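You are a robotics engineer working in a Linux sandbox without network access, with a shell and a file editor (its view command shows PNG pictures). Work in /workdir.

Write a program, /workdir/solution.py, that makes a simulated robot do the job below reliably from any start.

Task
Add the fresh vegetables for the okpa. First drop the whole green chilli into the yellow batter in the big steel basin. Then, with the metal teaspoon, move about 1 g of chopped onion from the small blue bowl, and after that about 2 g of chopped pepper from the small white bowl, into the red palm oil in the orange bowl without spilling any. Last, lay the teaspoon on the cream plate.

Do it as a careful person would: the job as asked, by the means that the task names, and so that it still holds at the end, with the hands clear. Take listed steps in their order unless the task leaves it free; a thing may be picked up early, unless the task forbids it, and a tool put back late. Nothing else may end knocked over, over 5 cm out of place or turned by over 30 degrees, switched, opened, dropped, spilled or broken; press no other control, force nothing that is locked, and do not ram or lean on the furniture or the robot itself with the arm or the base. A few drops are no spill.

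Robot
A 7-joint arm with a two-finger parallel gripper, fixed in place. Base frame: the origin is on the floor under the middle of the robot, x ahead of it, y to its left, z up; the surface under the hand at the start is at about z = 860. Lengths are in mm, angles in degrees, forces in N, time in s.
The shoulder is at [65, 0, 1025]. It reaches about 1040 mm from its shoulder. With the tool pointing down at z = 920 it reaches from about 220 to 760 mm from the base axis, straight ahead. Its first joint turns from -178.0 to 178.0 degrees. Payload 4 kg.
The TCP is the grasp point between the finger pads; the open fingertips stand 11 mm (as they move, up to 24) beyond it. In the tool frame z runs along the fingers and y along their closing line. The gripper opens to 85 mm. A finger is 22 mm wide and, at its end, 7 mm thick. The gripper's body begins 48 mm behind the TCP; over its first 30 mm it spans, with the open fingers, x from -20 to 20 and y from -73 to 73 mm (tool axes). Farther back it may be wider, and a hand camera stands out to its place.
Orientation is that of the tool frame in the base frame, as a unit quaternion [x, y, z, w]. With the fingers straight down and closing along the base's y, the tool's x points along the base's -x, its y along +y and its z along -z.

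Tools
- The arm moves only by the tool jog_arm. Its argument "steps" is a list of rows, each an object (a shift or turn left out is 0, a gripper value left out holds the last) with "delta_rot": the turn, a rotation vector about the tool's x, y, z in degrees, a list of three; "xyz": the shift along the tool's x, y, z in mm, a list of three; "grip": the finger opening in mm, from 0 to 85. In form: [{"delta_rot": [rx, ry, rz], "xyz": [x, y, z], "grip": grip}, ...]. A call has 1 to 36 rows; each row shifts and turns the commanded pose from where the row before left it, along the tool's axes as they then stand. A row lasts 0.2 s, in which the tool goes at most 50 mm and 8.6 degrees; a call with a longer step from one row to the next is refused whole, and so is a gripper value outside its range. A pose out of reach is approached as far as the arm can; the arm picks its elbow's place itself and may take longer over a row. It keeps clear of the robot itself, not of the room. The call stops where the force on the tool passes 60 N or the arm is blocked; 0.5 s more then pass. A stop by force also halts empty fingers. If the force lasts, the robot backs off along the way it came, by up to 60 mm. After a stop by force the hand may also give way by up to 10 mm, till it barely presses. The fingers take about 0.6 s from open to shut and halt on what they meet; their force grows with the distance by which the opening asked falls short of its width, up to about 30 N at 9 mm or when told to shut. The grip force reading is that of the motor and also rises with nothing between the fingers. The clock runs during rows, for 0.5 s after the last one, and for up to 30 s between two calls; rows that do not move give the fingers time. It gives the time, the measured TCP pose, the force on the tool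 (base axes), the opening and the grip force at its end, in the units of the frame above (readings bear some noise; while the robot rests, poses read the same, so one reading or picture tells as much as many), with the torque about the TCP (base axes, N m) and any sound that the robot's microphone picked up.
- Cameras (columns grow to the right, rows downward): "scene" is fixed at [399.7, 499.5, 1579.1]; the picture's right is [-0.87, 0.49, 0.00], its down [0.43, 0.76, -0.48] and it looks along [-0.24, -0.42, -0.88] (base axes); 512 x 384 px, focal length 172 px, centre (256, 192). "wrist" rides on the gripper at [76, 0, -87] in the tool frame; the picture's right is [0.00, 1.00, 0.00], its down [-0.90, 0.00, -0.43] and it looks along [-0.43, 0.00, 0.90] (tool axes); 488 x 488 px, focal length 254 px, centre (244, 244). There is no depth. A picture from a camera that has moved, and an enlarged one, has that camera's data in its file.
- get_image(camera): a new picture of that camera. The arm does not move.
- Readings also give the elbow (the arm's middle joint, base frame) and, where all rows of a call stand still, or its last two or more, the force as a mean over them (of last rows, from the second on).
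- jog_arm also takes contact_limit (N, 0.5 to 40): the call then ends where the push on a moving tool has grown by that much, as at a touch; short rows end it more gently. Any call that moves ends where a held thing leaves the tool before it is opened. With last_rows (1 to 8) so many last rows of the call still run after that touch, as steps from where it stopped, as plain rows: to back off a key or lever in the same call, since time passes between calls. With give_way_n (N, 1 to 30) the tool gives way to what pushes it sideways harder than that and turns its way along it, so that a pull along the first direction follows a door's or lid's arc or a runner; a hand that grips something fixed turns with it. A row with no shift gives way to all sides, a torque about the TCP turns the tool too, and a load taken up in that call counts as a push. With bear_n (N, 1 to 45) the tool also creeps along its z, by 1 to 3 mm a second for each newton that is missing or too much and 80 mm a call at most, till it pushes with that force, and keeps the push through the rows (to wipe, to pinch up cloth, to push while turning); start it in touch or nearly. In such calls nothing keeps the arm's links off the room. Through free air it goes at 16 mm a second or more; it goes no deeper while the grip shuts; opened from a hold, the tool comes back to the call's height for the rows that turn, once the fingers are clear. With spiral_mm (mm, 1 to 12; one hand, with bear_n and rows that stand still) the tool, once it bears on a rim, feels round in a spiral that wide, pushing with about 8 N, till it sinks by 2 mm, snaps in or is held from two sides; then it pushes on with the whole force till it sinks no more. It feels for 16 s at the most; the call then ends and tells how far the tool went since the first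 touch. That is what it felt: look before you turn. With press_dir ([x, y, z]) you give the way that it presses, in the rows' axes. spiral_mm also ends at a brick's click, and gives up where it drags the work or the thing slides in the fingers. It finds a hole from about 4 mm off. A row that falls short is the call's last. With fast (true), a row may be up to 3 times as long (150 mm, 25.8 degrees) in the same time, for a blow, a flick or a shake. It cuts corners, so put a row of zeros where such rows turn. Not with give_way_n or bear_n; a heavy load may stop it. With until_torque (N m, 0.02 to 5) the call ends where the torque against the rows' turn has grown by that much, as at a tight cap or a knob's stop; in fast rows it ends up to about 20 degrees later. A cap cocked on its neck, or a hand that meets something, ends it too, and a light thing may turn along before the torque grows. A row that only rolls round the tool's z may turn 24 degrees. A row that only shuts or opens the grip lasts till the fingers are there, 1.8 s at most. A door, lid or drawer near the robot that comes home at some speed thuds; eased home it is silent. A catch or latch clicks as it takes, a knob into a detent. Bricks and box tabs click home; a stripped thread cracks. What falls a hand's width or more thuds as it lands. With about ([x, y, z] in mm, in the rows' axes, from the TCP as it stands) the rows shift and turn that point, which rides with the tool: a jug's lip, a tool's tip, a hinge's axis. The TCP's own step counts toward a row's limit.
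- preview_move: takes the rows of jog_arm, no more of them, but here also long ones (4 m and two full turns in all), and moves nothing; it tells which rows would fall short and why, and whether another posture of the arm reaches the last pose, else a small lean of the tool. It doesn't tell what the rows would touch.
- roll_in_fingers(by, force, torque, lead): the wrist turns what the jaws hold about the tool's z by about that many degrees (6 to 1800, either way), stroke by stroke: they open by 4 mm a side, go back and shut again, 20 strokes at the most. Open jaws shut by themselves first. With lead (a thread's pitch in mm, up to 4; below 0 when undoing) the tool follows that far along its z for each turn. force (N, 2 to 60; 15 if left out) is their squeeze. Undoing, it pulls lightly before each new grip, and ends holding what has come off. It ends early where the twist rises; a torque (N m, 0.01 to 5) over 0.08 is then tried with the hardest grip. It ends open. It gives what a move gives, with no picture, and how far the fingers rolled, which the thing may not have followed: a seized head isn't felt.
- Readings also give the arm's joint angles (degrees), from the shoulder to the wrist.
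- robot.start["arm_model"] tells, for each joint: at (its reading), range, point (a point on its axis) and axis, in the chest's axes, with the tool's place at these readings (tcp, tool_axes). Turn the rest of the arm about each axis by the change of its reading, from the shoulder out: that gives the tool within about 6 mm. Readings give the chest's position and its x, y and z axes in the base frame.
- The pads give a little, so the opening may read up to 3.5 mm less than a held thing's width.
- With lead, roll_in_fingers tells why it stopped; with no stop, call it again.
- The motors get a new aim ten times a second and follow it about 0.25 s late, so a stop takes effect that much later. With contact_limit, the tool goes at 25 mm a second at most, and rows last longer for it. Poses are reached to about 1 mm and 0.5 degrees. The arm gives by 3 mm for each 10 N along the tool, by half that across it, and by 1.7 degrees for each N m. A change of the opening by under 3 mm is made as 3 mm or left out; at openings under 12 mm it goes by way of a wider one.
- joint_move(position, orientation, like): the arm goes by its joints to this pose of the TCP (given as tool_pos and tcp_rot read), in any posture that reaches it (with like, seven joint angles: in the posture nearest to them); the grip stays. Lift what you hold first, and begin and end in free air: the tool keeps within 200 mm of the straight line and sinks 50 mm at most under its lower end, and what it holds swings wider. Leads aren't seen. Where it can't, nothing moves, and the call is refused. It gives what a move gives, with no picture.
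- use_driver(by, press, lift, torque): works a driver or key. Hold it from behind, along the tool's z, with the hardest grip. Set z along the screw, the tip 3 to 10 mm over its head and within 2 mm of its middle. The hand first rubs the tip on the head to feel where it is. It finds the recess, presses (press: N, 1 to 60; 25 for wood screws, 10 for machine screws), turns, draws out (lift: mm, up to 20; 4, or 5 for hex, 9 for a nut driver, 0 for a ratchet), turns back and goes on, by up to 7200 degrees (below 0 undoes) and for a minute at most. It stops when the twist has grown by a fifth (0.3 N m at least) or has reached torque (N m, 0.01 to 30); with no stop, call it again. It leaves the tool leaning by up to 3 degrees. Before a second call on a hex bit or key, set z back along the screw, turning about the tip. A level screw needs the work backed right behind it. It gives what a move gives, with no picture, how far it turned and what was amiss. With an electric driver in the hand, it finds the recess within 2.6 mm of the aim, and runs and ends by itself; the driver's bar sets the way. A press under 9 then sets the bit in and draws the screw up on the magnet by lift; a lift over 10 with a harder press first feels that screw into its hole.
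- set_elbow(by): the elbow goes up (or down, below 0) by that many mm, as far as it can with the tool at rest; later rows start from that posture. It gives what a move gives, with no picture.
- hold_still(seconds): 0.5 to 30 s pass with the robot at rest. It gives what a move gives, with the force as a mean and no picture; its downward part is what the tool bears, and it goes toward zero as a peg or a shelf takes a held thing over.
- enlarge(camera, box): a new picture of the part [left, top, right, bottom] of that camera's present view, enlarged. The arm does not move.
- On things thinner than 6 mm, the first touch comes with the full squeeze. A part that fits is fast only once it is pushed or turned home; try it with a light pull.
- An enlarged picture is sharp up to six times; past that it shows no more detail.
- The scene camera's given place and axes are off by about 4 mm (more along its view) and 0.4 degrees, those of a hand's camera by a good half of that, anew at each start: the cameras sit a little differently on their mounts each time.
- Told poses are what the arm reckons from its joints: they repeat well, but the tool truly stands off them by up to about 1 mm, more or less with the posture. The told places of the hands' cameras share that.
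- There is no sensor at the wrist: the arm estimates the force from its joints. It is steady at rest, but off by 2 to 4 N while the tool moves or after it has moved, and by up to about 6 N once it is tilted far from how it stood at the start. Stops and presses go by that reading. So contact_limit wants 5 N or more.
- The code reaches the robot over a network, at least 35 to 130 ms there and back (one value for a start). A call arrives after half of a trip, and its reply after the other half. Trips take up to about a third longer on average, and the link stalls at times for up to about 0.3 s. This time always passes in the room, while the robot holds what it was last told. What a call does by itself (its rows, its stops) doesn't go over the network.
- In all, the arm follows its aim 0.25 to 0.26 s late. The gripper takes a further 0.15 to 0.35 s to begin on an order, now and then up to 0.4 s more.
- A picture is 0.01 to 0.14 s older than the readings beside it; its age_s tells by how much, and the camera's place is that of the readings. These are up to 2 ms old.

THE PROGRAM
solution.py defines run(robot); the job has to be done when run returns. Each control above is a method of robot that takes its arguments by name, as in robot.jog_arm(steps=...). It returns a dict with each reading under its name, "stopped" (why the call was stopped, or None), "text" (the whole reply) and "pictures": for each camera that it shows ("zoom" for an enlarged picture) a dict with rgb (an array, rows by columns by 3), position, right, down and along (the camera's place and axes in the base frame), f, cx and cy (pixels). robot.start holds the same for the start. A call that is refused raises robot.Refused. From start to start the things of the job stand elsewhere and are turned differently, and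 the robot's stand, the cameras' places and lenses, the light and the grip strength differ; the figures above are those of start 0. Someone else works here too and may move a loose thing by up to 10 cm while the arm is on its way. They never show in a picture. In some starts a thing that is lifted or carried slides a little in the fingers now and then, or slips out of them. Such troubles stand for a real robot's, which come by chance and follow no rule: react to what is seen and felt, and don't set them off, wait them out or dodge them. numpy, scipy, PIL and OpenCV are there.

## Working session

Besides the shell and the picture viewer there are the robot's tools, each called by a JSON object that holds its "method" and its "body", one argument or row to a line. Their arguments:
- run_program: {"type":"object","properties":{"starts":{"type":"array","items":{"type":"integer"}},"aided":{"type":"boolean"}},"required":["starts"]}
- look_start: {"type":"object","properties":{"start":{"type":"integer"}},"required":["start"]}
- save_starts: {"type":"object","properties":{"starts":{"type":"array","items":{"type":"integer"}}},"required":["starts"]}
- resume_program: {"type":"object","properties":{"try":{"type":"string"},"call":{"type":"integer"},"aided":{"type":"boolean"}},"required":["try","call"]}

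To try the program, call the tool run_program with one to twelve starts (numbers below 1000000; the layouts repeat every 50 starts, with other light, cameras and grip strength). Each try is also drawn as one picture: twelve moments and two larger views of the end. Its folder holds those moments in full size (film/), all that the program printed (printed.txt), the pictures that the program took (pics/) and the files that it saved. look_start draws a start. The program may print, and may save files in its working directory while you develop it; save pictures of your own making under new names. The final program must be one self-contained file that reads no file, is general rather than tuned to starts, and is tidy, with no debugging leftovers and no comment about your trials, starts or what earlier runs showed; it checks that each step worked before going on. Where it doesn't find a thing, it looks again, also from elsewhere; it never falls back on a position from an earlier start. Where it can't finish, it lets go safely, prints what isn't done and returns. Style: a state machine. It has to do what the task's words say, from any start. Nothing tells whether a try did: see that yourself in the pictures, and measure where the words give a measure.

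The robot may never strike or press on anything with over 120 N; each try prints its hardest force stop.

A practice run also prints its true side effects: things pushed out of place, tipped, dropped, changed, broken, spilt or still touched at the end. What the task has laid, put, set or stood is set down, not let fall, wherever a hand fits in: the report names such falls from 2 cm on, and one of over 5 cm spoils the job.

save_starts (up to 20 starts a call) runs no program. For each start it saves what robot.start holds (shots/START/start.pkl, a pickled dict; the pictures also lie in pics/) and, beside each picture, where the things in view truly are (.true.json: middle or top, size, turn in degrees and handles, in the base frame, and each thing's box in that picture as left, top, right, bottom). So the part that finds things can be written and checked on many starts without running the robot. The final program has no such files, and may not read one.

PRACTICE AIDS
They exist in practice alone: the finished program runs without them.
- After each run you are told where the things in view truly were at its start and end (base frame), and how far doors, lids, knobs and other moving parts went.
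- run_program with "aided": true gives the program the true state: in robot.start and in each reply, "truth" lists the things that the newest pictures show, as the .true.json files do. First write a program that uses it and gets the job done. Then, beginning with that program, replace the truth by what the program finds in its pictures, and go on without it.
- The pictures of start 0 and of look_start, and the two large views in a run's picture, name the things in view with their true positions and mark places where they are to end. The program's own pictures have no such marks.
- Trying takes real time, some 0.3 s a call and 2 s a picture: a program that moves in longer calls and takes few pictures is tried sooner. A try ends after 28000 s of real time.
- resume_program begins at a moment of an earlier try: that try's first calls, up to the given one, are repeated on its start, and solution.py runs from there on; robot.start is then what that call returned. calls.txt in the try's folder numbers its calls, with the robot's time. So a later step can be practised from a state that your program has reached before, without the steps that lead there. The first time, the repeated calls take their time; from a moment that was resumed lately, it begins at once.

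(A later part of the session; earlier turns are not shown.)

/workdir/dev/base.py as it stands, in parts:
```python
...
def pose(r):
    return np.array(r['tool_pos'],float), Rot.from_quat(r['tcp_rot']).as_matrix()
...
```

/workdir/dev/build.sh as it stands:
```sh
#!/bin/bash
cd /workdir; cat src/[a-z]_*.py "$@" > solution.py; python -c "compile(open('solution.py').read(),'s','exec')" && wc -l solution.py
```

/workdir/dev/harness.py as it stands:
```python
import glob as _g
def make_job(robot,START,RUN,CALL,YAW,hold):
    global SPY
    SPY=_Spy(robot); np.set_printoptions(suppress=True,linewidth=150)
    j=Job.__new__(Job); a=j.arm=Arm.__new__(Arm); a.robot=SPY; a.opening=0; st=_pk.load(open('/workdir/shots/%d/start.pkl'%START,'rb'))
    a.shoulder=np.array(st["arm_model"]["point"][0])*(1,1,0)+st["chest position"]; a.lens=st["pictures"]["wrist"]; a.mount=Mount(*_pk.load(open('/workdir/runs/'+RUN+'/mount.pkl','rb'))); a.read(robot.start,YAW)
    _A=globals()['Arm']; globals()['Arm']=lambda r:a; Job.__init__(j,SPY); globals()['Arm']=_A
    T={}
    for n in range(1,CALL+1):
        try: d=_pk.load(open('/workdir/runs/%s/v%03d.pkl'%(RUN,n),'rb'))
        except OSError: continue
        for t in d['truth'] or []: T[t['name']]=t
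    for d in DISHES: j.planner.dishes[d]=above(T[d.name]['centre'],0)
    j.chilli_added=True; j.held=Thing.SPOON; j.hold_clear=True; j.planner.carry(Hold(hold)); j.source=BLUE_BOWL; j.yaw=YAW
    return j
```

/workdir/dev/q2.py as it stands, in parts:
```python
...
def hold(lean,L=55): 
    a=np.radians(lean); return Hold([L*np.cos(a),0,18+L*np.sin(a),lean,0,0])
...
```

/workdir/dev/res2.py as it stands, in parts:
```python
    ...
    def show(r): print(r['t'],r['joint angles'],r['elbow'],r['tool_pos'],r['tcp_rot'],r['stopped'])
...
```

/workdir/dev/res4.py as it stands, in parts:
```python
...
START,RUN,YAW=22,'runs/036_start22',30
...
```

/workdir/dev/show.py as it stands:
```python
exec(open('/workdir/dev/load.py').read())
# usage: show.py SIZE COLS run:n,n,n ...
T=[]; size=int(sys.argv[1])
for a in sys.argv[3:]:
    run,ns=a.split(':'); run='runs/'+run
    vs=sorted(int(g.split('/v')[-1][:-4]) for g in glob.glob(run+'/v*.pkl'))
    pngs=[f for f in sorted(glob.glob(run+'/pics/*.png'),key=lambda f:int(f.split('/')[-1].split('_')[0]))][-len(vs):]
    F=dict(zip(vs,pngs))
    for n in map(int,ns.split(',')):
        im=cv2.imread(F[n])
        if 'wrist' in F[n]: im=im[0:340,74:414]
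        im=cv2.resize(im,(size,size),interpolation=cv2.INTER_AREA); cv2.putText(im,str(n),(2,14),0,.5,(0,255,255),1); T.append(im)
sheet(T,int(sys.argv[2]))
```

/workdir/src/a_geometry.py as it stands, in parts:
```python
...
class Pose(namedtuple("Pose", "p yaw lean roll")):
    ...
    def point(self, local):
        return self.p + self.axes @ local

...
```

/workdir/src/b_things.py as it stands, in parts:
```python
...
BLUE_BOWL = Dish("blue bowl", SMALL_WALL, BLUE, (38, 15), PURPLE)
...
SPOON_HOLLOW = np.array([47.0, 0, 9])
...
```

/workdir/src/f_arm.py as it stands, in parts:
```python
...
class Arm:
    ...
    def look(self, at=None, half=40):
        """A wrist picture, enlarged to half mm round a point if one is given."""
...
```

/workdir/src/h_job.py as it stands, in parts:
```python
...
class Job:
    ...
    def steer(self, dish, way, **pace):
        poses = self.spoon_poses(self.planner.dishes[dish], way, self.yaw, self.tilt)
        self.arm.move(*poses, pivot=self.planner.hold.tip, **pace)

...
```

View /workdir/dev/m.png

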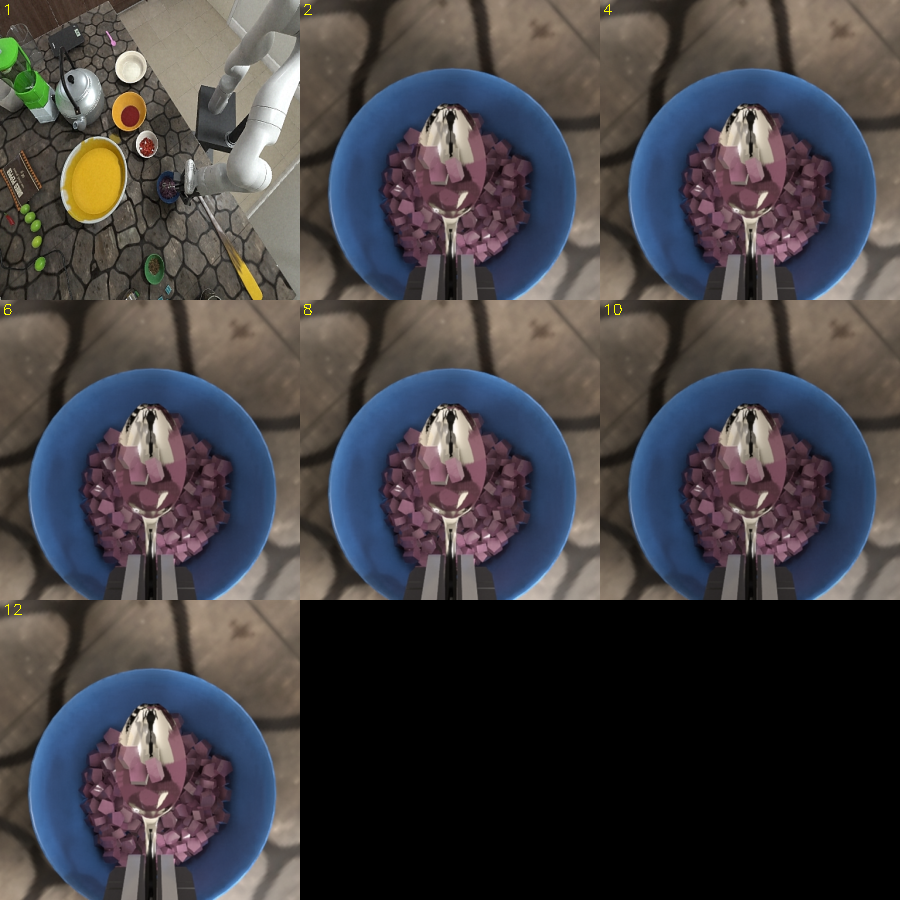

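```bash
cd /workdir; cat > dev/res12.py <<'E'
def run(robot):
    j=make_job(robot,10,'100_start60',136,2,[46.24, -0.56, 35.2, 20.02, 0.24, 2.51])
    a=j.arm; hold=j.planner.hold
    A=np.array((40,70,-5.)); B=np.array((22,125,-32.))
    for k in range(1,7):
        j.steer(BLUE_BOWL,[A+(B-A)*k/6],mm=15,deg=5)
        a.look(a.pose.point(hold.point(SPOON_HOLLOW + (4, 0, 0))), 45)
E
dev/build.sh dev/hooks.py dev/harness.py dev/res12.py; cat > dev/all.sh <<'E'
#!/bin/bash
# usage: all.sh RUN SIZE COLS
N=$(ls runs/$1/v*.pkl | sed -E 's/.*v0*([0-9]+).pkl/\1/' | tail -n +2 | tr '\n' ',' | sed 's/,$//'); python dev/show.py $2 $3 $1:$N
E
chmod +x dev/all.sh
```

```text
1726 solution.py
```

{"method": "resume_program", "body": {
  "try": "100_start60",
  "call": 137,
  "aided": true
}}

```text
start 60: the program ran to its end; ended at 209 s after 13 calls; force stops 0; side effects: teaspoon is still touched; picture: runs/102_start60/film.png
truly, at the start (base frame, mm): chilli pepper middle [193.0, 629.0, 866.0], turned -51.0 degrees; steel basin middle [672.0, 561.0, 910.0], turned -45.0 degrees; teaspoon middle [315.0, 257.0, 867.0], turned 177.0 degrees; blue bowl middle [327.0, 516.0, 884.0], turned -57.0 degrees; orange bowl middle [594.0, 255.0, 893.0], turned -45.0 degrees; white bowl middle [468.0, 374.0, 884.0], turned 38.0 degrees; cream plate middle [655.0, -8.0, 879.0], turned 37.0 degrees
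truly, at the end (base frame, mm): steel basin middle [672.0, 561.0, 910.0], turned -45.0 degrees; teaspoon middle [287.0, 516.0, 946.0], turned 2.0 degrees; blue bowl middle [329.0, 517.0, 884.0], turned -57.0 degrees; orange bowl middle [594.0, 255.0, 893.0], turned -45.0 degrees; white bowl middle [468.0, 374.0, 884.0], turned 38.0 degrees; cream plate middle [655.0, -8.0, 879.0], turned 37.0 degrees; small green bowl middle [346.0, 785.0, 878.0], turned -45.0 degrees; wooden stirring stick middle [35.0, 643.0, 866.0], turned -45.0 degrees; wrapped seasoning cube middle [275.0, 834.0, 865.0], turned -33.0 degrees; wrapped seasoning cube middle [301.0, 870.0, 865.0], turned 36.0 degrees; okpa tin middle [99.0, 834.0, 891.0], turned -45.0 degrees; ladle middle [325.0, 962.0, 904.0], turned -37.0 degrees
```

```bash
cd /workdir; dev/all.sh 102_start60 330 3
```

```text
(no output)
```

View /workdir/dev/m.png

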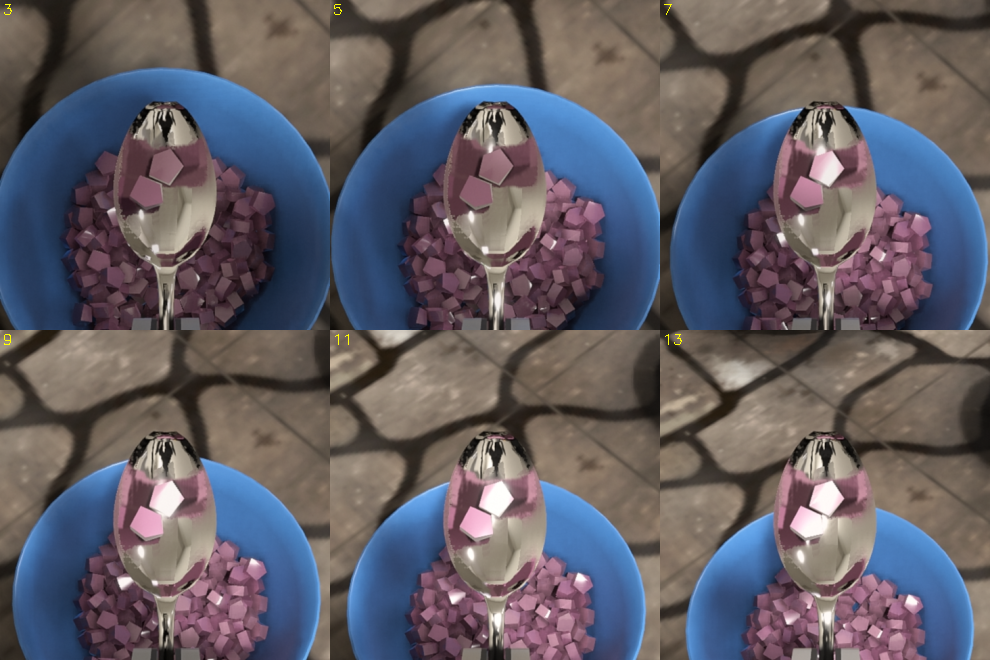

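```bash
cd /workdir; dev/build.sh dev/hooks.py dev/trace.py
```

```text
1743 solution.py
```

{"method": "run_program", "body": {
  "starts": [62,64,65,66,67,68,69,70],
  "aided": true
}}

```text
start 62: the program ran to its end; ended at 498 s after 326 calls; force stops 0; side effects: none; picture: runs/103_start62/film.png
truly, at the start (base frame, mm): chilli pepper middle [137.0, 652.0, 866.0], turned 42.0 degrees; steel basin middle [595.0, 690.0, 910.0], turned 125.0 degrees; teaspoon middle [208.0, 332.0, 867.0], turned -129.0 degrees; blue bowl middle [311.0, 521.0, 884.0], turned 44.0 degrees; orange bowl middle [523.0, 255.0, 893.0], turned -45.0 degrees; white bowl middle [396.0, 396.0, 884.0], turned -45.0 degrees; cream plate middle [595.0, -29.0, 879.0], turned -75.0 degrees
truly, at the end (base frame, mm): steel basin middle [595.0, 690.0, 910.0], turned 125.0 degrees; teaspoon middle [594.0, -27.0, 876.0], turned -76.0 degrees; blue bowl middle [310.0, 521.0, 884.0], turned 44.0 degrees; orange bowl middle [523.0, 255.0, 893.0], turned -45.0 degrees; white bowl middle [396.0, 396.0, 884.0], turned -45.0 degrees; cream plate middle [595.0, -29.0, 879.0], turned -75.0 degrees; kettle lid middle [819.0, 238.0, 1004.0], turned 116.0 degrees; aluminium kettle middle [801.0, 275.0, 986.0], turned 116.0 degrees; pink spoon middle [789.0, -194.0, 867.0], turned -45.0 degrees
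truly, parts that move: top counter drawer slides from 0 (shut) to 475 (open) mm: 0 at the start, 0 to 0 on the way, 0 at the end
onion: about 1.01 g of 1 g in the oil
pepper: about 2.09 g of 2 g in the oil
Done.

start 64: the program ran to its end; ended at 577 s after 406 calls; force stops 0; side effects: none; picture: runs/103_start64/film.png
truly, at the start (base frame, mm): chilli pepper middle [384.0, 555.0, 866.0], turned -9.0 degrees; steel basin middle [594.0, 699.0, 910.0], turned 141.0 degrees; teaspoon middle [205.0, 321.0, 867.0], turned 164.0 degrees; blue bowl middle [227.0, 576.0, 884.0], turned 129.0 degrees; orange bowl middle [523.0, 255.0, 893.0], turned -45.0 degrees; white bowl middle [347.0, 369.0, 884.0], turned 33.0 degrees; cream plate middle [564.0, -56.0, 879.0], turned 45.0 degrees
truly, at the end (base frame, mm): steel basin middle [594.0, 699.0, 910.0], turned 141.0 degrees; teaspoon middle [205.0, 322.0, 867.0], turned 165.0 degrees; blue bowl middle [227.0, 576.0, 884.0], turned 129.0 degrees; orange bowl middle [523.0, 255.0, 893.0], turned -45.0 degrees; white bowl middle [347.0, 369.0, 884.0], turned 33.0 degrees; cream plate middle [564.0, -56.0, 879.0], turned 45.0 degrees
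truly, parts that move: top counter drawer slides from 0 (shut) to 475 (open) mm: 0 at the start, 0 to 0 on the way, 0 at the end
PUT_BACK: row 1 steps farther than a row can; nothing moved
PUT_BACK: row 1 steps farther than a row can; nothing moved
PUT_BACK: row 1 steps farther than a row can; nothing moved
PUT_BACK: row 1 steps farther than a row can; nothing moved
PUT_BACK: row 1 steps farther than a row can; nothing moved
PUT_BACK: row 1 steps farther than a row can; nothing moved
PUT_BACK: row 1 steps farther than a row can; nothing moved
PUT_BACK: row 1 steps farther than a row can; nothing moved
PUT_BACK: row 1 steps farther than a row can; nothing moved
PUT_BACK: row 1 steps farther than a row can; nothing moved
PUT_BACK: row 1 steps farther than a row can; nothing moved
PUT_BACK: row 1 steps farther than a row can; nothing moved
PUT_BACK: row 1 steps farther than a row can; nothing moved
PUT_BACK: row 1 steps farther than a row can; nothing moved
PUT_BACK: row 1 steps farther than a row can; nothing moved
PUT_BACK: row 1 steps farther than a row can; nothing moved
PUT_BACK: row 1 steps farther than a row can; nothing moved
onion: about 0.00 g of 1 g in the oil
pepper: about 0.00 g of 2 g in the oil
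Not done: the onion is not all in the oil; the pepper is not all in the oil; the teaspoon was not seen on the plate

start 65: the program ran to its end; ended at 435 s after 299 calls; force stops 0; side effects: none; picture: runs/103_start65/film.png
truly, at the start (base frame, mm): chilli pepper middle [492.0, 428.0, 866.0], turned -59.0 degrees; steel basin middle [617.0, 646.0, 910.0], turned 44.0 degrees; teaspoon middle [237.0, 268.0, 867.0], turned -168.0 degrees; blue bowl middle [215.0, 564.0, 884.0], turned 70.0 degrees; orange bowl middle [559.0, 219.0, 893.0], turned -45.0 degrees; white bowl middle [359.0, 392.0, 884.0], turned -172.0 degrees; cream plate middle [643.0, -10.0, 879.0], turned -128.0 degrees
truly, at the end (base frame, mm): steel basin middle [617.0, 646.0, 910.0], turned 44.0 degrees; teaspoon middle [644.0, -10.0, 876.0], turned -60.0 degrees; blue bowl middle [215.0, 564.0, 884.0], turned 70.0 degrees; orange bowl middle [559.0, 219.0, 893.0], turned -45.0 degrees; white bowl middle [359.0, 392.0, 884.0], turned -172.0 degrees; cream plate middle [643.0, -10.0, 879.0], turned -128.0 degrees; kettle lid middle [854.0, 203.0, 1004.0], turned 116.0 degrees; aluminium kettle middle [836.0, 239.0, 986.0], turned 116.0 degrees; pink spoon middle [824.0, -230.0, 867.0], turned -45.0 degrees
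onion: about 1.01 g of 1 g in the oil
pepper: about 1.97 g of 2 g in the oil
Done.

start 66: the program ran to its end; ended at 657 s after 443 calls; force stops 0; side effects: none; picture: runs/103_start66/film.png
truly, at the start (base frame, mm): chilli pepper middle [294.0, 641.0, 866.0], turned -39.0 degrees; steel basin middle [647.0, 668.0, 910.0], turned 150.0 degrees; teaspoon middle [372.0, 143.0, 867.0], turned -48.0 degrees; blue bowl middle [234.0, 359.0, 884.0], turned 79.0 degrees; orange bowl middle [594.0, 255.0, 893.0], turned -45.0 degrees; white bowl middle [412.0, 468.0, 884.0], turned -36.0 degrees; cream plate middle [682.0, -32.0, 879.0], turned 18.0 degrees; wooden stirring stick middle [35.0, 643.0, 866.0], turned -45.0 degrees
truly, at the end (base frame, mm): steel basin middle [647.0, 668.0, 910.0], turned 150.0 degrees; teaspoon middle [681.0, -31.0, 878.0], turned -64.0 degrees; blue bowl middle [234.0, 359.0, 884.0], turned 80.0 degrees; orange bowl middle [594.0, 255.0, 893.0], turned -45.0 degrees; white bowl middle [412.0, 468.0, 884.0], turned -35.0 degrees; cream plate middle [682.0, -32.0, 879.0], turned 18.0 degrees; kettle lid middle [890.0, 238.0, 1004.0], turned 116.0 degrees; pink spoon middle [859.0, -195.0, 867.0], turned -45.0 degrees; aluminium kettle middle [872.0, 275.0, 986.0], turned 116.0 degrees
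PICK_SPOON: the teaspoon is no longer under the fingers
onion: about 1.01 g of 1 g in the oil
pepper: about 1.97 g of 2 g in the oil
Done.

start 67: the program ran to its end; ended at 408 s after 231 calls; force stops 0; side effects: none; picture: runs/103_start67/film.png
truly, at the start (base frame, mm): chilli pepper middle [533.0, -212.0, 866.0], turned -69.0 degrees; steel basin middle [707.0, -607.0, 910.0], turned -129.0 degrees; teaspoon middle [90.0, -433.0, 867.0], turned 121.0 degrees; blue bowl middle [260.0, -223.0, 884.0], turned 123.0 degrees; orange bowl middle [219.0, -559.0, 893.0], turned -135.0 degrees; white bowl middle [344.0, -396.0, 884.0], turned -136.0 degrees; cream plate middle [14.0, -622.0, 879.0], turned -135.0 degrees
truly, at the end (base frame, mm): steel basin middle [707.0, -607.0, 910.0], turned -129.0 degrees; teaspoon middle [106.0, -515.0, 867.0], turned 123.0 degrees; blue bowl middle [260.0, -223.0, 884.0], turned 123.0 degrees; orange bowl middle [219.0, -559.0, 893.0], turned -135.0 degrees; white bowl middle [344.0, -396.0, 884.0], turned -136.0 degrees; cream plate middle [14.0, -622.0, 879.0], turned -135.0 degrees; wooden stirring stick middle [608.0, 0.0, 866.0], turned -135.0 degrees
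PICK_SPOON: the teaspoon is no longer under the fingers
NUDGE_SPOON: no clear way was found
NUDGE_SPOON: no clear way was found
PICK_SPOON: the teaspoon was not found
onion: about 0.00 g of 1 g in the oil
pepper: about 0.00 g of 2 g in the oil
Not done: the onion is not all in the oil; the pepper is not all in the oil; the teaspoon was not seen on the plate

start 68: the program ran to its end; ended at 505 s after 386 calls; force stops 0; side effects: none; picture: runs/103_start68/film.png
truly, at the start (base frame, mm): steel basin middle [575.0, 673.0, 910.0], turned -82.0 degrees; teaspoon middle [389.0, 96.0, 867.0], turned 45.0 degrees; blue bowl middle [183.0, 346.0, 884.0], turned -39.0 degrees; orange bowl middle [523.0, 255.0, 893.0], turned -45.0 degrees; white bowl middle [266.0, 213.0, 884.0], turned 45.0 degrees; cream plate middle [590.0, -41.0, 879.0], turned 89.0 degrees
truly, at the end (base frame, mm): steel basin middle [575.0, 673.0, 910.0], turned -82.0 degrees; teaspoon middle [590.0, -41.0, 877.0], turned 105.0 degrees; blue bowl middle [183.0, 346.0, 884.0], turned -39.0 degrees; orange bowl middle [523.0, 255.0, 893.0], turned -45.0 degrees; white bowl middle [266.0, 213.0, 884.0], turned 45.0 degrees; cream plate middle [590.0, -42.0, 879.0], turned 88.0 degrees; pink spoon middle [789.0, -194.0, 867.0], turned -45.0 degrees; kettle lid middle [819.0, 238.0, 1004.0], turned 116.0 degrees
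truly, parts that move: top counter drawer slides from 0 (shut) to 475 (open) mm: 0 at the start, 0 to 0 on the way, 0 at the end; left counter cupboard door turns from 0 (shut) to 108 (open) degrees: 0 at the start, 0 to 0 on the way, 0 at the end; second counter drawer slides from 0 (shut) to 475 (open) mm: 0 at the start, 0 to 0 on the way, 0 at the end
PICK_SPOON: stopped in row 4: the held thing left the tool; the commanded pose is now the measured one
PICK_SPOON: stopped in row 5: the held thing left the tool; the commanded pose is now the measured one
PICK_SPOON: the teaspoon is no longer under the fingers
onion: about 1.01 g of 1 g in the oil
pepper: about 2.09 g of 2 g in the oil
Done.

start 69: the program ran to its end; ended at 441 s after 286 calls; force stops 0; side effects: none; picture: runs/103_start69/film.png
truly, at the start (base frame, mm): chilli pepper middle [430.0, 533.0, 866.0], turned -62.0 degrees; steel basin middle [645.0, 630.0, 910.0], turned 125.0 degrees; teaspoon middle [266.0, 285.0, 867.0], turned -49.0 degrees; blue bowl middle [239.0, 564.0, 884.0], turned -108.0 degrees; orange bowl middle [559.0, 219.0, 893.0], turned -45.0 degrees; white bowl middle [378.0, 305.0, 884.0], turned 46.0 degrees; cream plate middle [648.0, -42.0, 879.0], turned 113.0 degrees
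truly, at the end (base frame, mm): steel basin middle [645.0, 630.0, 910.0], turned 125.0 degrees; teaspoon middle [647.0, -43.0, 878.0], turned -54.0 degrees; blue bowl middle [239.0, 564.0, 884.0], turned -108.0 degrees; orange bowl middle [559.0, 219.0, 893.0], turned -45.0 degrees; white bowl middle [378.0, 305.0, 884.0], turned 46.0 degrees; cream plate middle [647.0, -42.0, 879.0], turned 113.0 degrees; kettle lid middle [854.0, 203.0, 1004.0], turned 116.0 degrees; aluminium kettle middle [836.0, 239.0, 986.0], turned 116.0 degrees; pink spoon middle [824.0, -230.0, 867.0], turned -45.0 degrees
onion: about 1.01 g of 1 g in the oil
pepper: about 1.97 g of 2 g in the oil
Done.

start 70: the program ran to its end; ended at 619 s after 422 calls; force stops 0; side effects: none; picture: runs/103_start70/film.png
truly, at the start (base frame, mm): chilli pepper middle [232.0, 645.0, 866.0], turned -37.0 degrees; steel basin middle [621.0, 646.0, 910.0], turned 17.0 degrees; teaspoon middle [291.0, 280.0, 867.0], turned -129.0 degrees; blue bowl middle [312.0, 497.0, 884.0], turned -1.0 degrees; orange bowl middle [559.0, 219.0, 893.0], turned -45.0 degrees; white bowl middle [431.0, 361.0, 884.0], turned -45.0 degrees; cream plate middle [663.0, -7.0, 879.0], turned 44.0 degrees
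truly, at the end (base frame, mm): steel basin middle [621.0, 646.0, 910.0], turned 17.0 degrees; teaspoon middle [663.0, -5.0, 877.0], turned -49.0 degrees; blue bowl middle [312.0, 497.0, 884.0], turned -1.0 degrees; orange bowl middle [559.0, 219.0, 893.0], turned -45.0 degrees; white bowl middle [431.0, 361.0, 884.0], turned -45.0 degrees; cream plate middle [663.0, -7.0, 879.0], turned 44.0 degrees; kettle lid middle [854.0, 203.0, 1004.0], turned 116.0 degrees; aluminium kettle middle [836.0, 239.0, 986.0], turned 116.0 degrees; pink spoon middle [824.0, -230.0, 867.0], turned -45.0 degrees
onion: about 1.01 g of 1 g in the oil
pepper: about 2.09 g of 2 g in the oil
Done.
```

```bash
cd /workdir; grep -n -m1 PUT_BACK runs/103_start64/log.txt; L=$(grep -n -m1 PUT_BACK runs/103_start64/log.txt | cut -d: -f1); sed -n "$((L-22)),$((L+25))p" runs/103_start64/log.txt | cut -c1-170; echo ======; L=$(grep -n -m1 PICK_SPOON runs/103_start67/log.txt | cut -d: -f1); sed -n "$L,\$p" runs/103_start67/log.txt | grep -v "picture\|preview" | cut -c1-150 | head -90
```

```text
111:PUT_BACK load 2 []
    fit_hold #55 [53  0 32 15  0 -1] q0.68 depth 18 | err [ 1 -1 -1] pitch 4/4
SCOOP load 0 []
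  #57 t88.3 rows 9 [296 555 988] 163 15 0 F [-1  1  0] w 6.7 j [ 48  50 -33  93]  
  #58 t89.5 rows 3 [297 555 954] 163 14 0 F [1 0 1] w 6.7 j [ 47  51 -33  93]  
  #59 picture
    fit_hold #59 [53  0 32 15  0  1] q0.63 depth 18 | err [1 0 0] pitch 1/3
    rim blue bowl 0.89 [-0.4  0.3]
  #60 t92.1 rows 7 [256 567 957] 164 -28 0 F [1 0 0] w 6.7 j [ 78  48 -15  68]  
    stroke 24 164
  #61 t95.7 rows 15 [284 561 961] 164 27 0 F [0 2 0] w 6.3 j [ 42  56 -39  96]  
COUNT load None []
  #62 picture
    fit_hold #62 [ 43   1  41  22  -1 -10] q0.44 depth 22 | err [0 0 3] pitch -5/10
    fit_hold #62 [ 43   1  41  22  -1 -10] q0.44 depth 22 | err [0 0 3] pitch -5/10
  #63 picture
    pieces #63 [2.07 0.1 ] [43.18, 0.76, 40.51, 22.46, -1.26, -9.73]
  #64 t100.7 rows 11 [284 558 989] 163 35 0 F [ 1  2 -1] w 6.3 j [ 39  58 -42  97]  
  #65 picture
    fit_hold #65 [43  0 40 22 -1 -8] q0.48 depth 22 | err [-1  0  2] pitch -14/18
    fit_hold #65 [43  0 40 22 -1 -8] q0.48 depth 22 | err [-1  0  2] pitch -14/18
  #66 picture
    pieces #66 [2.53 0.55] [42.83, 0.43, 39.79, 21.87, -0.61, -8.01]
PUT_BACK load 2 []
  #68 t103.8 rows 1 [289 557 979] 164 36 0 F [0 2 1] w 6.3 j [ 38  59 -43  99]  
  #69 t105.2 rows 4 [297 555 953] 163 21 0 F [-1  2  2] w 6.3 j [ 44  54 -37  95]  
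  #70 picture
    fit_hold #70 [43  0 39 21 -1 -7] q0.62 depth 22 | err [0 0 2] pitch 0/4
    rim blue bowl 0.89 [-0.7 -0.1]
  #71 t109.5 rows 16 [241 570 988] 163 -54 0 F [2 1 0] w 6.3 j [93 55 -6 61]  
  #72 t112.3 rows 11 [286 559 999] 163 21 0 F [1 0 0] w 6.3 j [ 46  52 -35  94]  
RECOUNT load 2 []
  #73 picture
    fit_hold #73 [43  0 39 21 -1 -6] q0.51 depth 22 | err [-1  1  3] pitch -0/4
    fit_hold #73 [43  0 39 21 -1 -6] q0.51 depth 22 | err [-1  1  3] pitch -0/4
  #74 picture
    pieces #74 [0.58 0.58] [42.82, 0.32, 39.24, 21.38, -0.55, -6.41]
PUT_BACK load 1 []
  #76 t117.7 rows 12 [209 512 979] 74 35 0 F [0 1 0] w 6.3 j [78 15  6  9]  
  #77 t118.9 rows 3 [211 526 962] 73 20 0 F [1 0 1] w 6.3 j [80 23  9  5]  
  #78 picture
    fit_hold #78 [45  0 36 20  1 -1] q0.56 depth 20 | err [0 0 1] pitch -1/4
    fit_hold #78 [45  0 36 20  1 -1] q0.56 depth 20 | err [0 0 1] pitch -1/4
    rim blue bowl 0.91 [-0.6  0.4]
  #79 t125.7 rows 21 [257 523 938] 74 9 69 F [0 3 1] w 6.1 j [ 34  64 -19  46]  
  #80 t128.3 rows 10 [209 516 996] 73 19 0 F [0 0 2] w 6.1 j [81 20 11  5]  
RECOUNT load 1 []
  #81 picture
    fit_hold #81 [38  0 35 22  0  0] q0.58 depth 18 | err [ 1  0 -1] pitch 2/3
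======
PICK_SPOON load 0 []
  #42 t64.6 rows 2 [ 697 -598 1016] -73 34 20 F [0 1 0] w 20.4 j [-48  61 -18 -26]  
  #44 t71.4 rows 29 [ 116 -440 1174] 120 4 3 F [ 0 -1 -2] w 20.4 j [ -62   22   32 -150]  
    fit_spoon r-0 q0.75 err [ 0.5 -1.1 -7. ] tilt 0
  #47 t73.9 rows 5 [  96 -445  976] 120 11 0 F [ 2 -2  0] w 20.4 j [ -64   32   30 -146]  
  #48 t74.9 rows 2 [  96 -444  917] 120 11 0 F [-1  0  1] w 20.4 j [ -64   35   30 -144]  
    fit_spoon r-9 q0.15 err [-20.4  82.8  -7. ] tilt 13
RECOVER load 0 []
  #51 t78.2 rows 2 [  96 -444  918] 120 12 0 F [0 0 1] w 26.4 j [ -64   35   30 -145]  
  #52 t79.7 rows 4 [  96 -445  947] 120 12 0 F [ 0  2 -2] w 26.4 j [ -63   33   31 -145]  
  #53 t81.3 rows 5 [  96 -444 1040] 120 11 0 F [ 2  0 -3] w 26.4 j [ -64   29   31 -146]  
PICK_SPOON load 0 []
  #54 t82.8 rows 2 [  96 -444 1040] 120 12 0 F [ 2  0 -2] w 20.4 j [ -64   29   31 -146]  
  #56 t85.0 rows 4 [ 116 -439 1172] 120 4 3 F [-1  0  1] w 20.4 j [ -60   22   34 -149]  
    fit_spoon r-2 q0.11 err [-21.5  87.2  -7. ] tilt 13
  #59 t88.4 rows 8 [  55 -447 1171] 172 11 0 F [ 3 -1 -3] w 20.4 j [-70  21  23 -96]  
  #63 t90.8 rows 6 [ 233 -413 1168] -164 12 0 F [ 0 -1  1] w 20.4 j [-50  21  16 -98]  
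    fit_spoon r-7 q0.71 err [ 0.8 -1.5 -7. ] tilt 13
    fit_spoon r14 q0.43 err [-101.1   -2.5   -7. ] tilt 13
    fit_spoon r-5 q0.39 err [-145.1 -218.1   -7. ] tilt 13
    fit_spoon r8 q0.32 err [-264.2 -184.7   -7. ] tilt 13
    fit_spoon r-8 q0.74 err [ 1.8 -1.8 -7. ] tilt 13
    fit_spoon r11 q0.35 err [-99.5  -1.4  -7. ] tilt 13
    fit_spoon r2 q0.27 err [-53.8 -14.   -7. ] tilt 13
    fit_spoon r12 q0.28 err [-82.6 -13.6  -7. ] tilt 13
    fit_spoon r-10 q0.36 err [  3.2 -92.5  -7. ] tilt 13
    fit_spoon r-3 q0.40 err [ 101.2 -175.7   -7. ] tilt 13
    fit_spoon r5 q0.37 err [177.4  23.4  -7. ] tilt 13
    fit_spoon r4 q0.50 err [ 128.7 -175.5   -7. ] tilt 13
    fit_spoon r7 q0.31 err [171.   27.7  -7. ] tilt 13
    fit_spoon r-10 q0.49 err [ 1.2 -0.6 -7. ] tilt 13
    fit_spoon r-5 q0.42 err [215.1 -13.4  -7. ] tilt 13
    fit_spoon r-7 q0.24 err [107.3 224.4  -7. ] tilt 13
  #67 t100.1 rows 10 [ 130 -477 1172] 122 -1 7 F [1 1 1] w 20.4 j [ -60   22   32 -150]  
    fit_spoon r-12 q0.54 err [ 1.9 -0.3 -7. ] tilt 13
  #70 t108.9 rows 36 [ 162 -608 1156] 2 15 -15 F [0 0 0] w 20.4 j [-97  33 -20  82]  
    fit_spoon r-2 q0.18 err [ 131.  -184.6   -7. ] tilt 13
  #73 t112.2 rows 9 [ -90 -444 1226] -12 12 -7 F [ 2  1 -1] w 20.4 j [-127   21  -16   96]  
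  #77 t116.0 rows 10 [ 169 -459 1227] 19 12 -8 F [ 0 -1  1] w 20.4 j [-100   22  -27   93]  
  #81 t118.9 rows 10 [ 394 -330 1226] 52 11 -7 F [ 0  0 -2] w 20.4 j [-71  23 -34  91]  
  #85 t122.2 rows 10 [ 520 -102 1227] 84 11 -8 F [ 0 -1  0] w 20.4 j [-43  25 -43  88]  
    fit_spoon r-4 q0.47 err [79.1 17.1 -7. ] tilt 13
    fit_spoon r-8 q0.55 err [ 2.2 -2.  -7. ] tilt 13
    fit_spoon r14 q0.50 err [ 35.9 -62.3  -7. ] tilt 13
    fit_spoon r-11 q0.43 err [ 47.6 -47.7  -7. ] tilt 13
    fit_spoon r12 q0.38 err [-98.8  -1.3  -7. ] tilt 13
    fit_spoon r-10 q0.39 err [-76.8 140.6  -7. ] tilt 13
    fit_spoon r8 q0.46 err [-2.  -1.7 -7. ] tilt 13
    fit_spoon r5 q0.22 err [-76.1 -44.7  -7. ] tilt 13
    fit_spoon r-8 q0.45 err [219.1 -70.7  -7. ] tilt 13
    fit_spoon r9 q0.43 err [ 78.5 375.2  -7. ] tilt 13
    fit_spoon r-3 q0.44 err [245.4 -97.8  -7. ] tilt 13
    fit_spoon r-8 q0.39 err [100.7 279.7  -7. ] tilt 13
    fit_spoon r6 q0.34 err [ 98.7 281.3  -7. ] tilt 13
    fit_spoon r9 q0.36 err [109.6  46.1  -7. ] tilt 13
    fit_spoon r11 q0.33 err [197.4  77.6  -7. ] tilt 13
    fit_spoon r-12 q0.35 err [206.2 261.6  -7. ] tilt 13
    fit_spoon r14 q0.48 err [659.9   4.2  -7. ] tilt 13
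    fit_spoon r-3 q0.51 err [698.6  10.4  -7. ] tilt 13
    fit_spoon r11 q0.43 err [267.7 174.1  -7. ] tilt 13
    fit_spoon r14 q0.48 err [658.4   8.   -7. ] tilt 13
    fit_spoon r10 q0.35 err [265.5 173.9  -7. ] tilt 13
    fit_spoon r9 q0.28 err [112.2 346.5  -7. ] tilt 13
    fit_spoon r-9 q0.43 err [213.6 266.   -7. ] tilt 13
    fit_spoon r-6 q0.37 err [277.3 158.2  -7. ] tilt 13
    fit_spoon r-13 q0.46 err [477.2 504.   -7. ] tilt 13
    fit_spoon r-11 q0.40 err [443.9 468.8  -7. ] tilt 13
    fit_spoon r-10 q0.42 err [434.2 453.2  -7. ] tilt 13
    fit_spoon r-13 q0.46 err [477.3 504.   -7. ] tilt 13
    fit_spoon r-10 q0.36 err [429.  453.1  -7. ] tilt 13
    fit_spoon r-11 q0.36 err [478.6 503.3  -7. ] tilt 13
    fit_spoon r-7 q0.36 err [447.  470.7  -7. ] tilt 13
    fit_spoon r-3 q0.32 err [463.  488.2  -7. ] tilt 13
    fit_spoon r13 q0.45 err [ 674.9 -250.6   -7. ] tilt 13
    fit_spoon r12 q0.40 err [ 617.3 -243.    -7. ] tilt 13
    fit_spoon r7 q0.47 err [219.3 -77.9  -7. ] tilt 13
    fit_spoon r-17 q0.48 err [710.8  55.   -7. ] tilt 13
  #90 t149.8 rows 23 [ 380 -353 1197] -80 4 0 F [ 3  0 -1] w 20.4 j [-49  22  -5 -35]  
  #91 t154.8 rows 22 [ 129 -476 1171] 122 -2 6 F [1 1 0] w 20.4 j [ -62   21   28 -151]  
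    fit_spoon r-9 q0.54 err [ 1.8 -0.6 -7. ] tilt 13
  #94 t156.7 rows 2 [ 153 -542 1172] 114 -2 4 F [0 2 2] w 20.4 j [ -68   34   29 -158]  
    fit_spoon r-9 q0.25 err [ 25.  -74.6  -7. ] tilt 13
  #97 t160.4 rows 10 [ 146 -475 1217] -175 11 16 F [ 0 -2 -2] w 20.4 j [-56  14  21 -98]  
  #101 t163.8 rows 8 [ 416 -400 1228] -144 11 8 F [ 0  2 -2] w 20.4 j [-38  32  10 -94]  
  #105 t167.5 rows 10 [ 574 -149 1226] -111 11 7 F [-2  1  0] w 20.4 j [ -8  33   2 -96]  
  #109 t170.4 rows 10 [ 574  147 1227] -79 11 7 F [0 0 0] w 20.4 j [ 23  32  -3 -97]  
    fit_spoon r-8 q0.49 err [ 1.7 -0.7 -7. ] tilt 13
    fit_spoon r13 q0.46 err [-99.3  -3.   -7. ] tilt 13
    fit_spoon r-10 q0.33 err [ 13.2 -89.7  -7. ] tilt 13
    fit_spoon r-11 q0.36 err [  12.6 -161.6   -7. ] tilt 13
```

```bash
cd /workdir; L=$(grep -n -m1 "#81 picture" runs/103_start64/log.txt | cut -d: -f1); sed -n "$((L)),$((L+32))p" runs/103_start64/log.txt | cut -c1-170; echo =====; L=$(grep -n -m1 NUDGE_SPOON runs/103_start67/log.txt | cut -d: -f1); sed -n "$((L-5)),\$p" runs/103_start67/log.txt | grep -v "picture\|fit_spoon" | cut -c1-150 | head -40; python dev/show.py 330 4 103_start64:63,66,74,82 103_start67:49,57,61,68
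```

```text
  #81 picture
    fit_hold #81 [38  0 35 22  0  0] q0.58 depth 18 | err [ 1  0 -1] pitch 2/3
    fit_hold #81 [38  0 35 22  0  0] q0.58 depth 18 | err [ 1  0 -1] pitch 2/3
  #82 picture
    pieces #82 [0.44 0.43] [37.53, -0.27, 34.75, 21.91, 0.39, -0.18]
SET_DOWN load 0 []
  #84 t133.4 rows 12 [205 321 999] 164 21 0 F [0 2 0] w 6.1 j [ 27  17 -27 116]  
  #85 t134.8 rows 4 [205 321 913] 164 21 0 F [0 2 1] w 6.1 j [ 29  25 -27 118]  
  #86 picture
    fit_hold #86 [36  0 34 21  0 -1] q0.66 depth 18 | err [ 1  0 -1] pitch -1/3
  #87 t136.9 rows 5 [204 322 890] 163 21 0 F [0 2 1] w 6.1 j [ 29  27 -26 118]  
  #88 t138.3 rows 2 [204 322 890] 163 21 0 F [0 2 1] w 19.9 j [ 29  27 -26 118]  
  #89 t139.7 rows 4 [204 322 920] 163 21 0 F [0 2 1] w 19.9 j [ 30  24 -26 118]  
  #90 t140.9 rows 3 [ 204  322 1010] 163 21 0 F [0 2 0] w 19.9 j [ 28  16 -27 115]  
PICK_SPOON load 0 []
  #91 t141.9 rows 2 [ 203  322 1010] 163 21 0 F [0 2 0] w 19.9 j [ 28  16 -27 115]  
  #93 t143.8 rows 6 [ 258  307 1171] 164 11 0 F [-1  1  0] w 19.9 j [ 28  12 -27 109]  
  #94 picture
    fit_spoon r-1 q0.66 err [-0.8  0.5 -7. ] tilt 0
  #96 t146.3 rows 5 [216 318 976] 164 11 0 F [0 0 1] w 19.9 j [ 33  16 -26 108]  
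  #97 t147.3 rows 2 [216 319 916] 164 11 0 F [0 1 1] w 19.9 j [ 34  21 -26 108]  
  #98 picture
    fit_spoon r-2 q0.64 err [-0.5 -0.1 -7. ] tilt 0
  #99 t149.4 rows 1 [217 318 887] 164 12 0 F [1 1 1] w 19.9 j [ 34  24 -26 107]  
  #100 t150.8 rows 2 [216 318 887] 164 12 0 F [1 1 1] w 6.7 j [ 34  24 -26 107]  
  #101 t152.8 rows 7 [ 216  317 1007] 164 12 0 F [0 1 0] w 6.7 j [ 31  14 -28 108]  
  #102 picture
    fit_hold #102 [54  0 30 13  0 -3] q0.68 depth 18 | err [ 1 -1  0] pitch 1/0
SCOOP load 0 []
  #104 t158.8 rows 24 [154 571 988] 3 13 0 F [ 1 -1  1] w 6.7 j [ 92  38   9 -83]  
  #105 t160.2 rows 3 [153 572 954] 3 13 0 F [1 0 2] w 6.7 j [ 92  39   8 -84]  
  #106 picture
    fit_hold #106 [54  0 30 13  1 -1] q0.67 depth 18 | err [0 1 0] pitch -0/3
=====
  #114 t197.1 rows 26 [ 131 -476 1171] 122 -2 7 F [ 2  1 -1] w 20.4 j [ -59   22   33 -149]  
NUDGE_SPOON load 0 []
MAKE_ROOM load 0 []
RECOVER load 0 []
  #117 t200.8 rows 2 [ 131 -477 1170] 122 -2 7 F [ 2  2 -1] w 26.4 j [ -59   22   33 -149]  
  #118 t203.3 rows 9 [ 118 -395 1170] -171 9 0 F [ 1 -1  2] w 26.4 j [-58  12  22 -91]  
  #119 joint_move t204.5 [-55  13  26  71   4  97 -90] None
PICK_SPOON load 0 []
  #120 t205.7 rows 2 [ 119 -396 1170] -171 9 0 F [ 1 -1  1] w 20.4 j [-55  13  26 -90]  
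  #122 t208.4 rows 10 [ 130 -473 1172] 122 -2 7 F [ 2  1 -2] w 20.4 j [ -54   22   40 -147]  
  #125 t211.8 rows 8 [  73 -527 1170] 175 12 0 F [1 1 0] w 20.4 j [-71  36  31 -90]  
  #129 t214.2 rows 6 [ 252 -491 1171] -164 12 0 F [-1  0  0] w 20.4 j [-52  35  27 -91]  
  #133 t223.4 rows 10 [ 129 -476 1170] 122 -2 7 F [1 1 0] w 20.4 j [ -55   22   41 -146]  
  #136 t226.1 rows 6 [  16 -470 1227] 168 12 7 F [ 2 -1  0] w 20.4 j [-68  22  35 -90]  
  #140 t229.1 rows 10 [ 272 -422 1226] -160 12 8 F [1 0 2] w 20.4 j [-40  21  26 -94]  
  #144 t232.1 rows 10 [ 462 -244 1228] -128 11 7 F [ 1  0 -2] w 20.4 j [-16  20  12 -97]  
  #148 t234.7 rows 8 [ 530    6 1227] -95 11 7 F [-1  0  2] w 20.4 j [  11   20    2 -100]  
  #153 t262.0 rows 22 [ 130 -477 1170] 122 -2 6 F [2 2 1] w 20.4 j [ -56   22   38 -147]  
NUDGE_SPOON load 0 []
MAKE_ROOM load 0 []
RECOVER load 0 []
  #156 t266.0 rows 2 [ 130 -477 1170] 122 -2 7 F [2 1 1] w 26.4 j [ -56   22   38 -147]  
  #157 t268.4 rows 9 [ 118 -396 1170] -171 10 0 F [ 0  0 -2] w 26.4 j [-54  13  27 -90]  
  #158 joint_move t269.3 [-54  13  27  71   4  98 -90] None
PICK_SPOON load 0 []
  #159 t270.5 rows 2 [ 119 -396 1170] -171 10 0 F [ 0  0 -2] w 20.4 j [-54  13  27 -90]  
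  #161 t273.3 rows 10 [ 130 -476 1171] 123 -2 7 F [ 2  1 -1] w 20.4 j [ -54   22   41 -146]  
  #164 t276.5 rows 8 [  74 -529 1171] 175 12 0 F [1 0 0] w 20.4 j [-72  37  31 -89]  
  #168 t278.7 rows 6 [ 253 -494 1169] -164 11 0 F [0 1 0] w 20.4 j [-52  36  28 -90]  
  #172 t288.1 rows 10 [ 130 -475 1172] 122 -2 7 F [4 0 0] w 20.4 j [ -54   22   42 -147]  
  #175 t296.8 rows 36 [ -16 -485 1169] 2 11 -7 F [0 0 1] w 20.4 j [-108   22   -1  107]  
  #178 t300.1 rows 4 [ -91 -446 1226] -12 12 -8 F [-1  0  1] w 20.4 j [-116   20    4  101]  
  #182 t303.8 rows 10 [ 168 -458 1226] 19 11 -7 F [1 0 1] w 20.4 j [-89  21  -6  99]  
  #186 t306.8 rows 10 [ 395 -329 1226] 52 11 -8 F [ 0 -2  1] w 20.4 j [-64  21 -19  96]  
  #190 t309.5 rows 8 [ 521 -104 1228] 83 12 -7 F [-1 -2  2] w 20.4 j [-36  23 -29  92]  
  #195 t335.8 rows 20 [ 106 -525 1174] 84 -3 -3 F [-1  0  0] w 20.4 j [-96  30 -22 164]  
  #198 t339.7 rows 12 [  42 -483 1215] 3 12 -16 F [1 0 0] w 20.4 j [-108   15   -8  100]  
  #202 t342.6 rows 10 [ 329 -461 1225] 36 11 -7 F [1 0 1] w 20.4 j [-72  33 -16  93]  
  #206 t345.6 rows 8 [ 532 -250 1229] 68 12 -8 F [1 0 1] w 20.4 j [-42  34 -21  92]  
  #210 t349.3 rows 10 [ 592   38 1226] 99 11 -7 F [ 1 -1  0] w 20.4 j [-12  34 -29  90]  
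```

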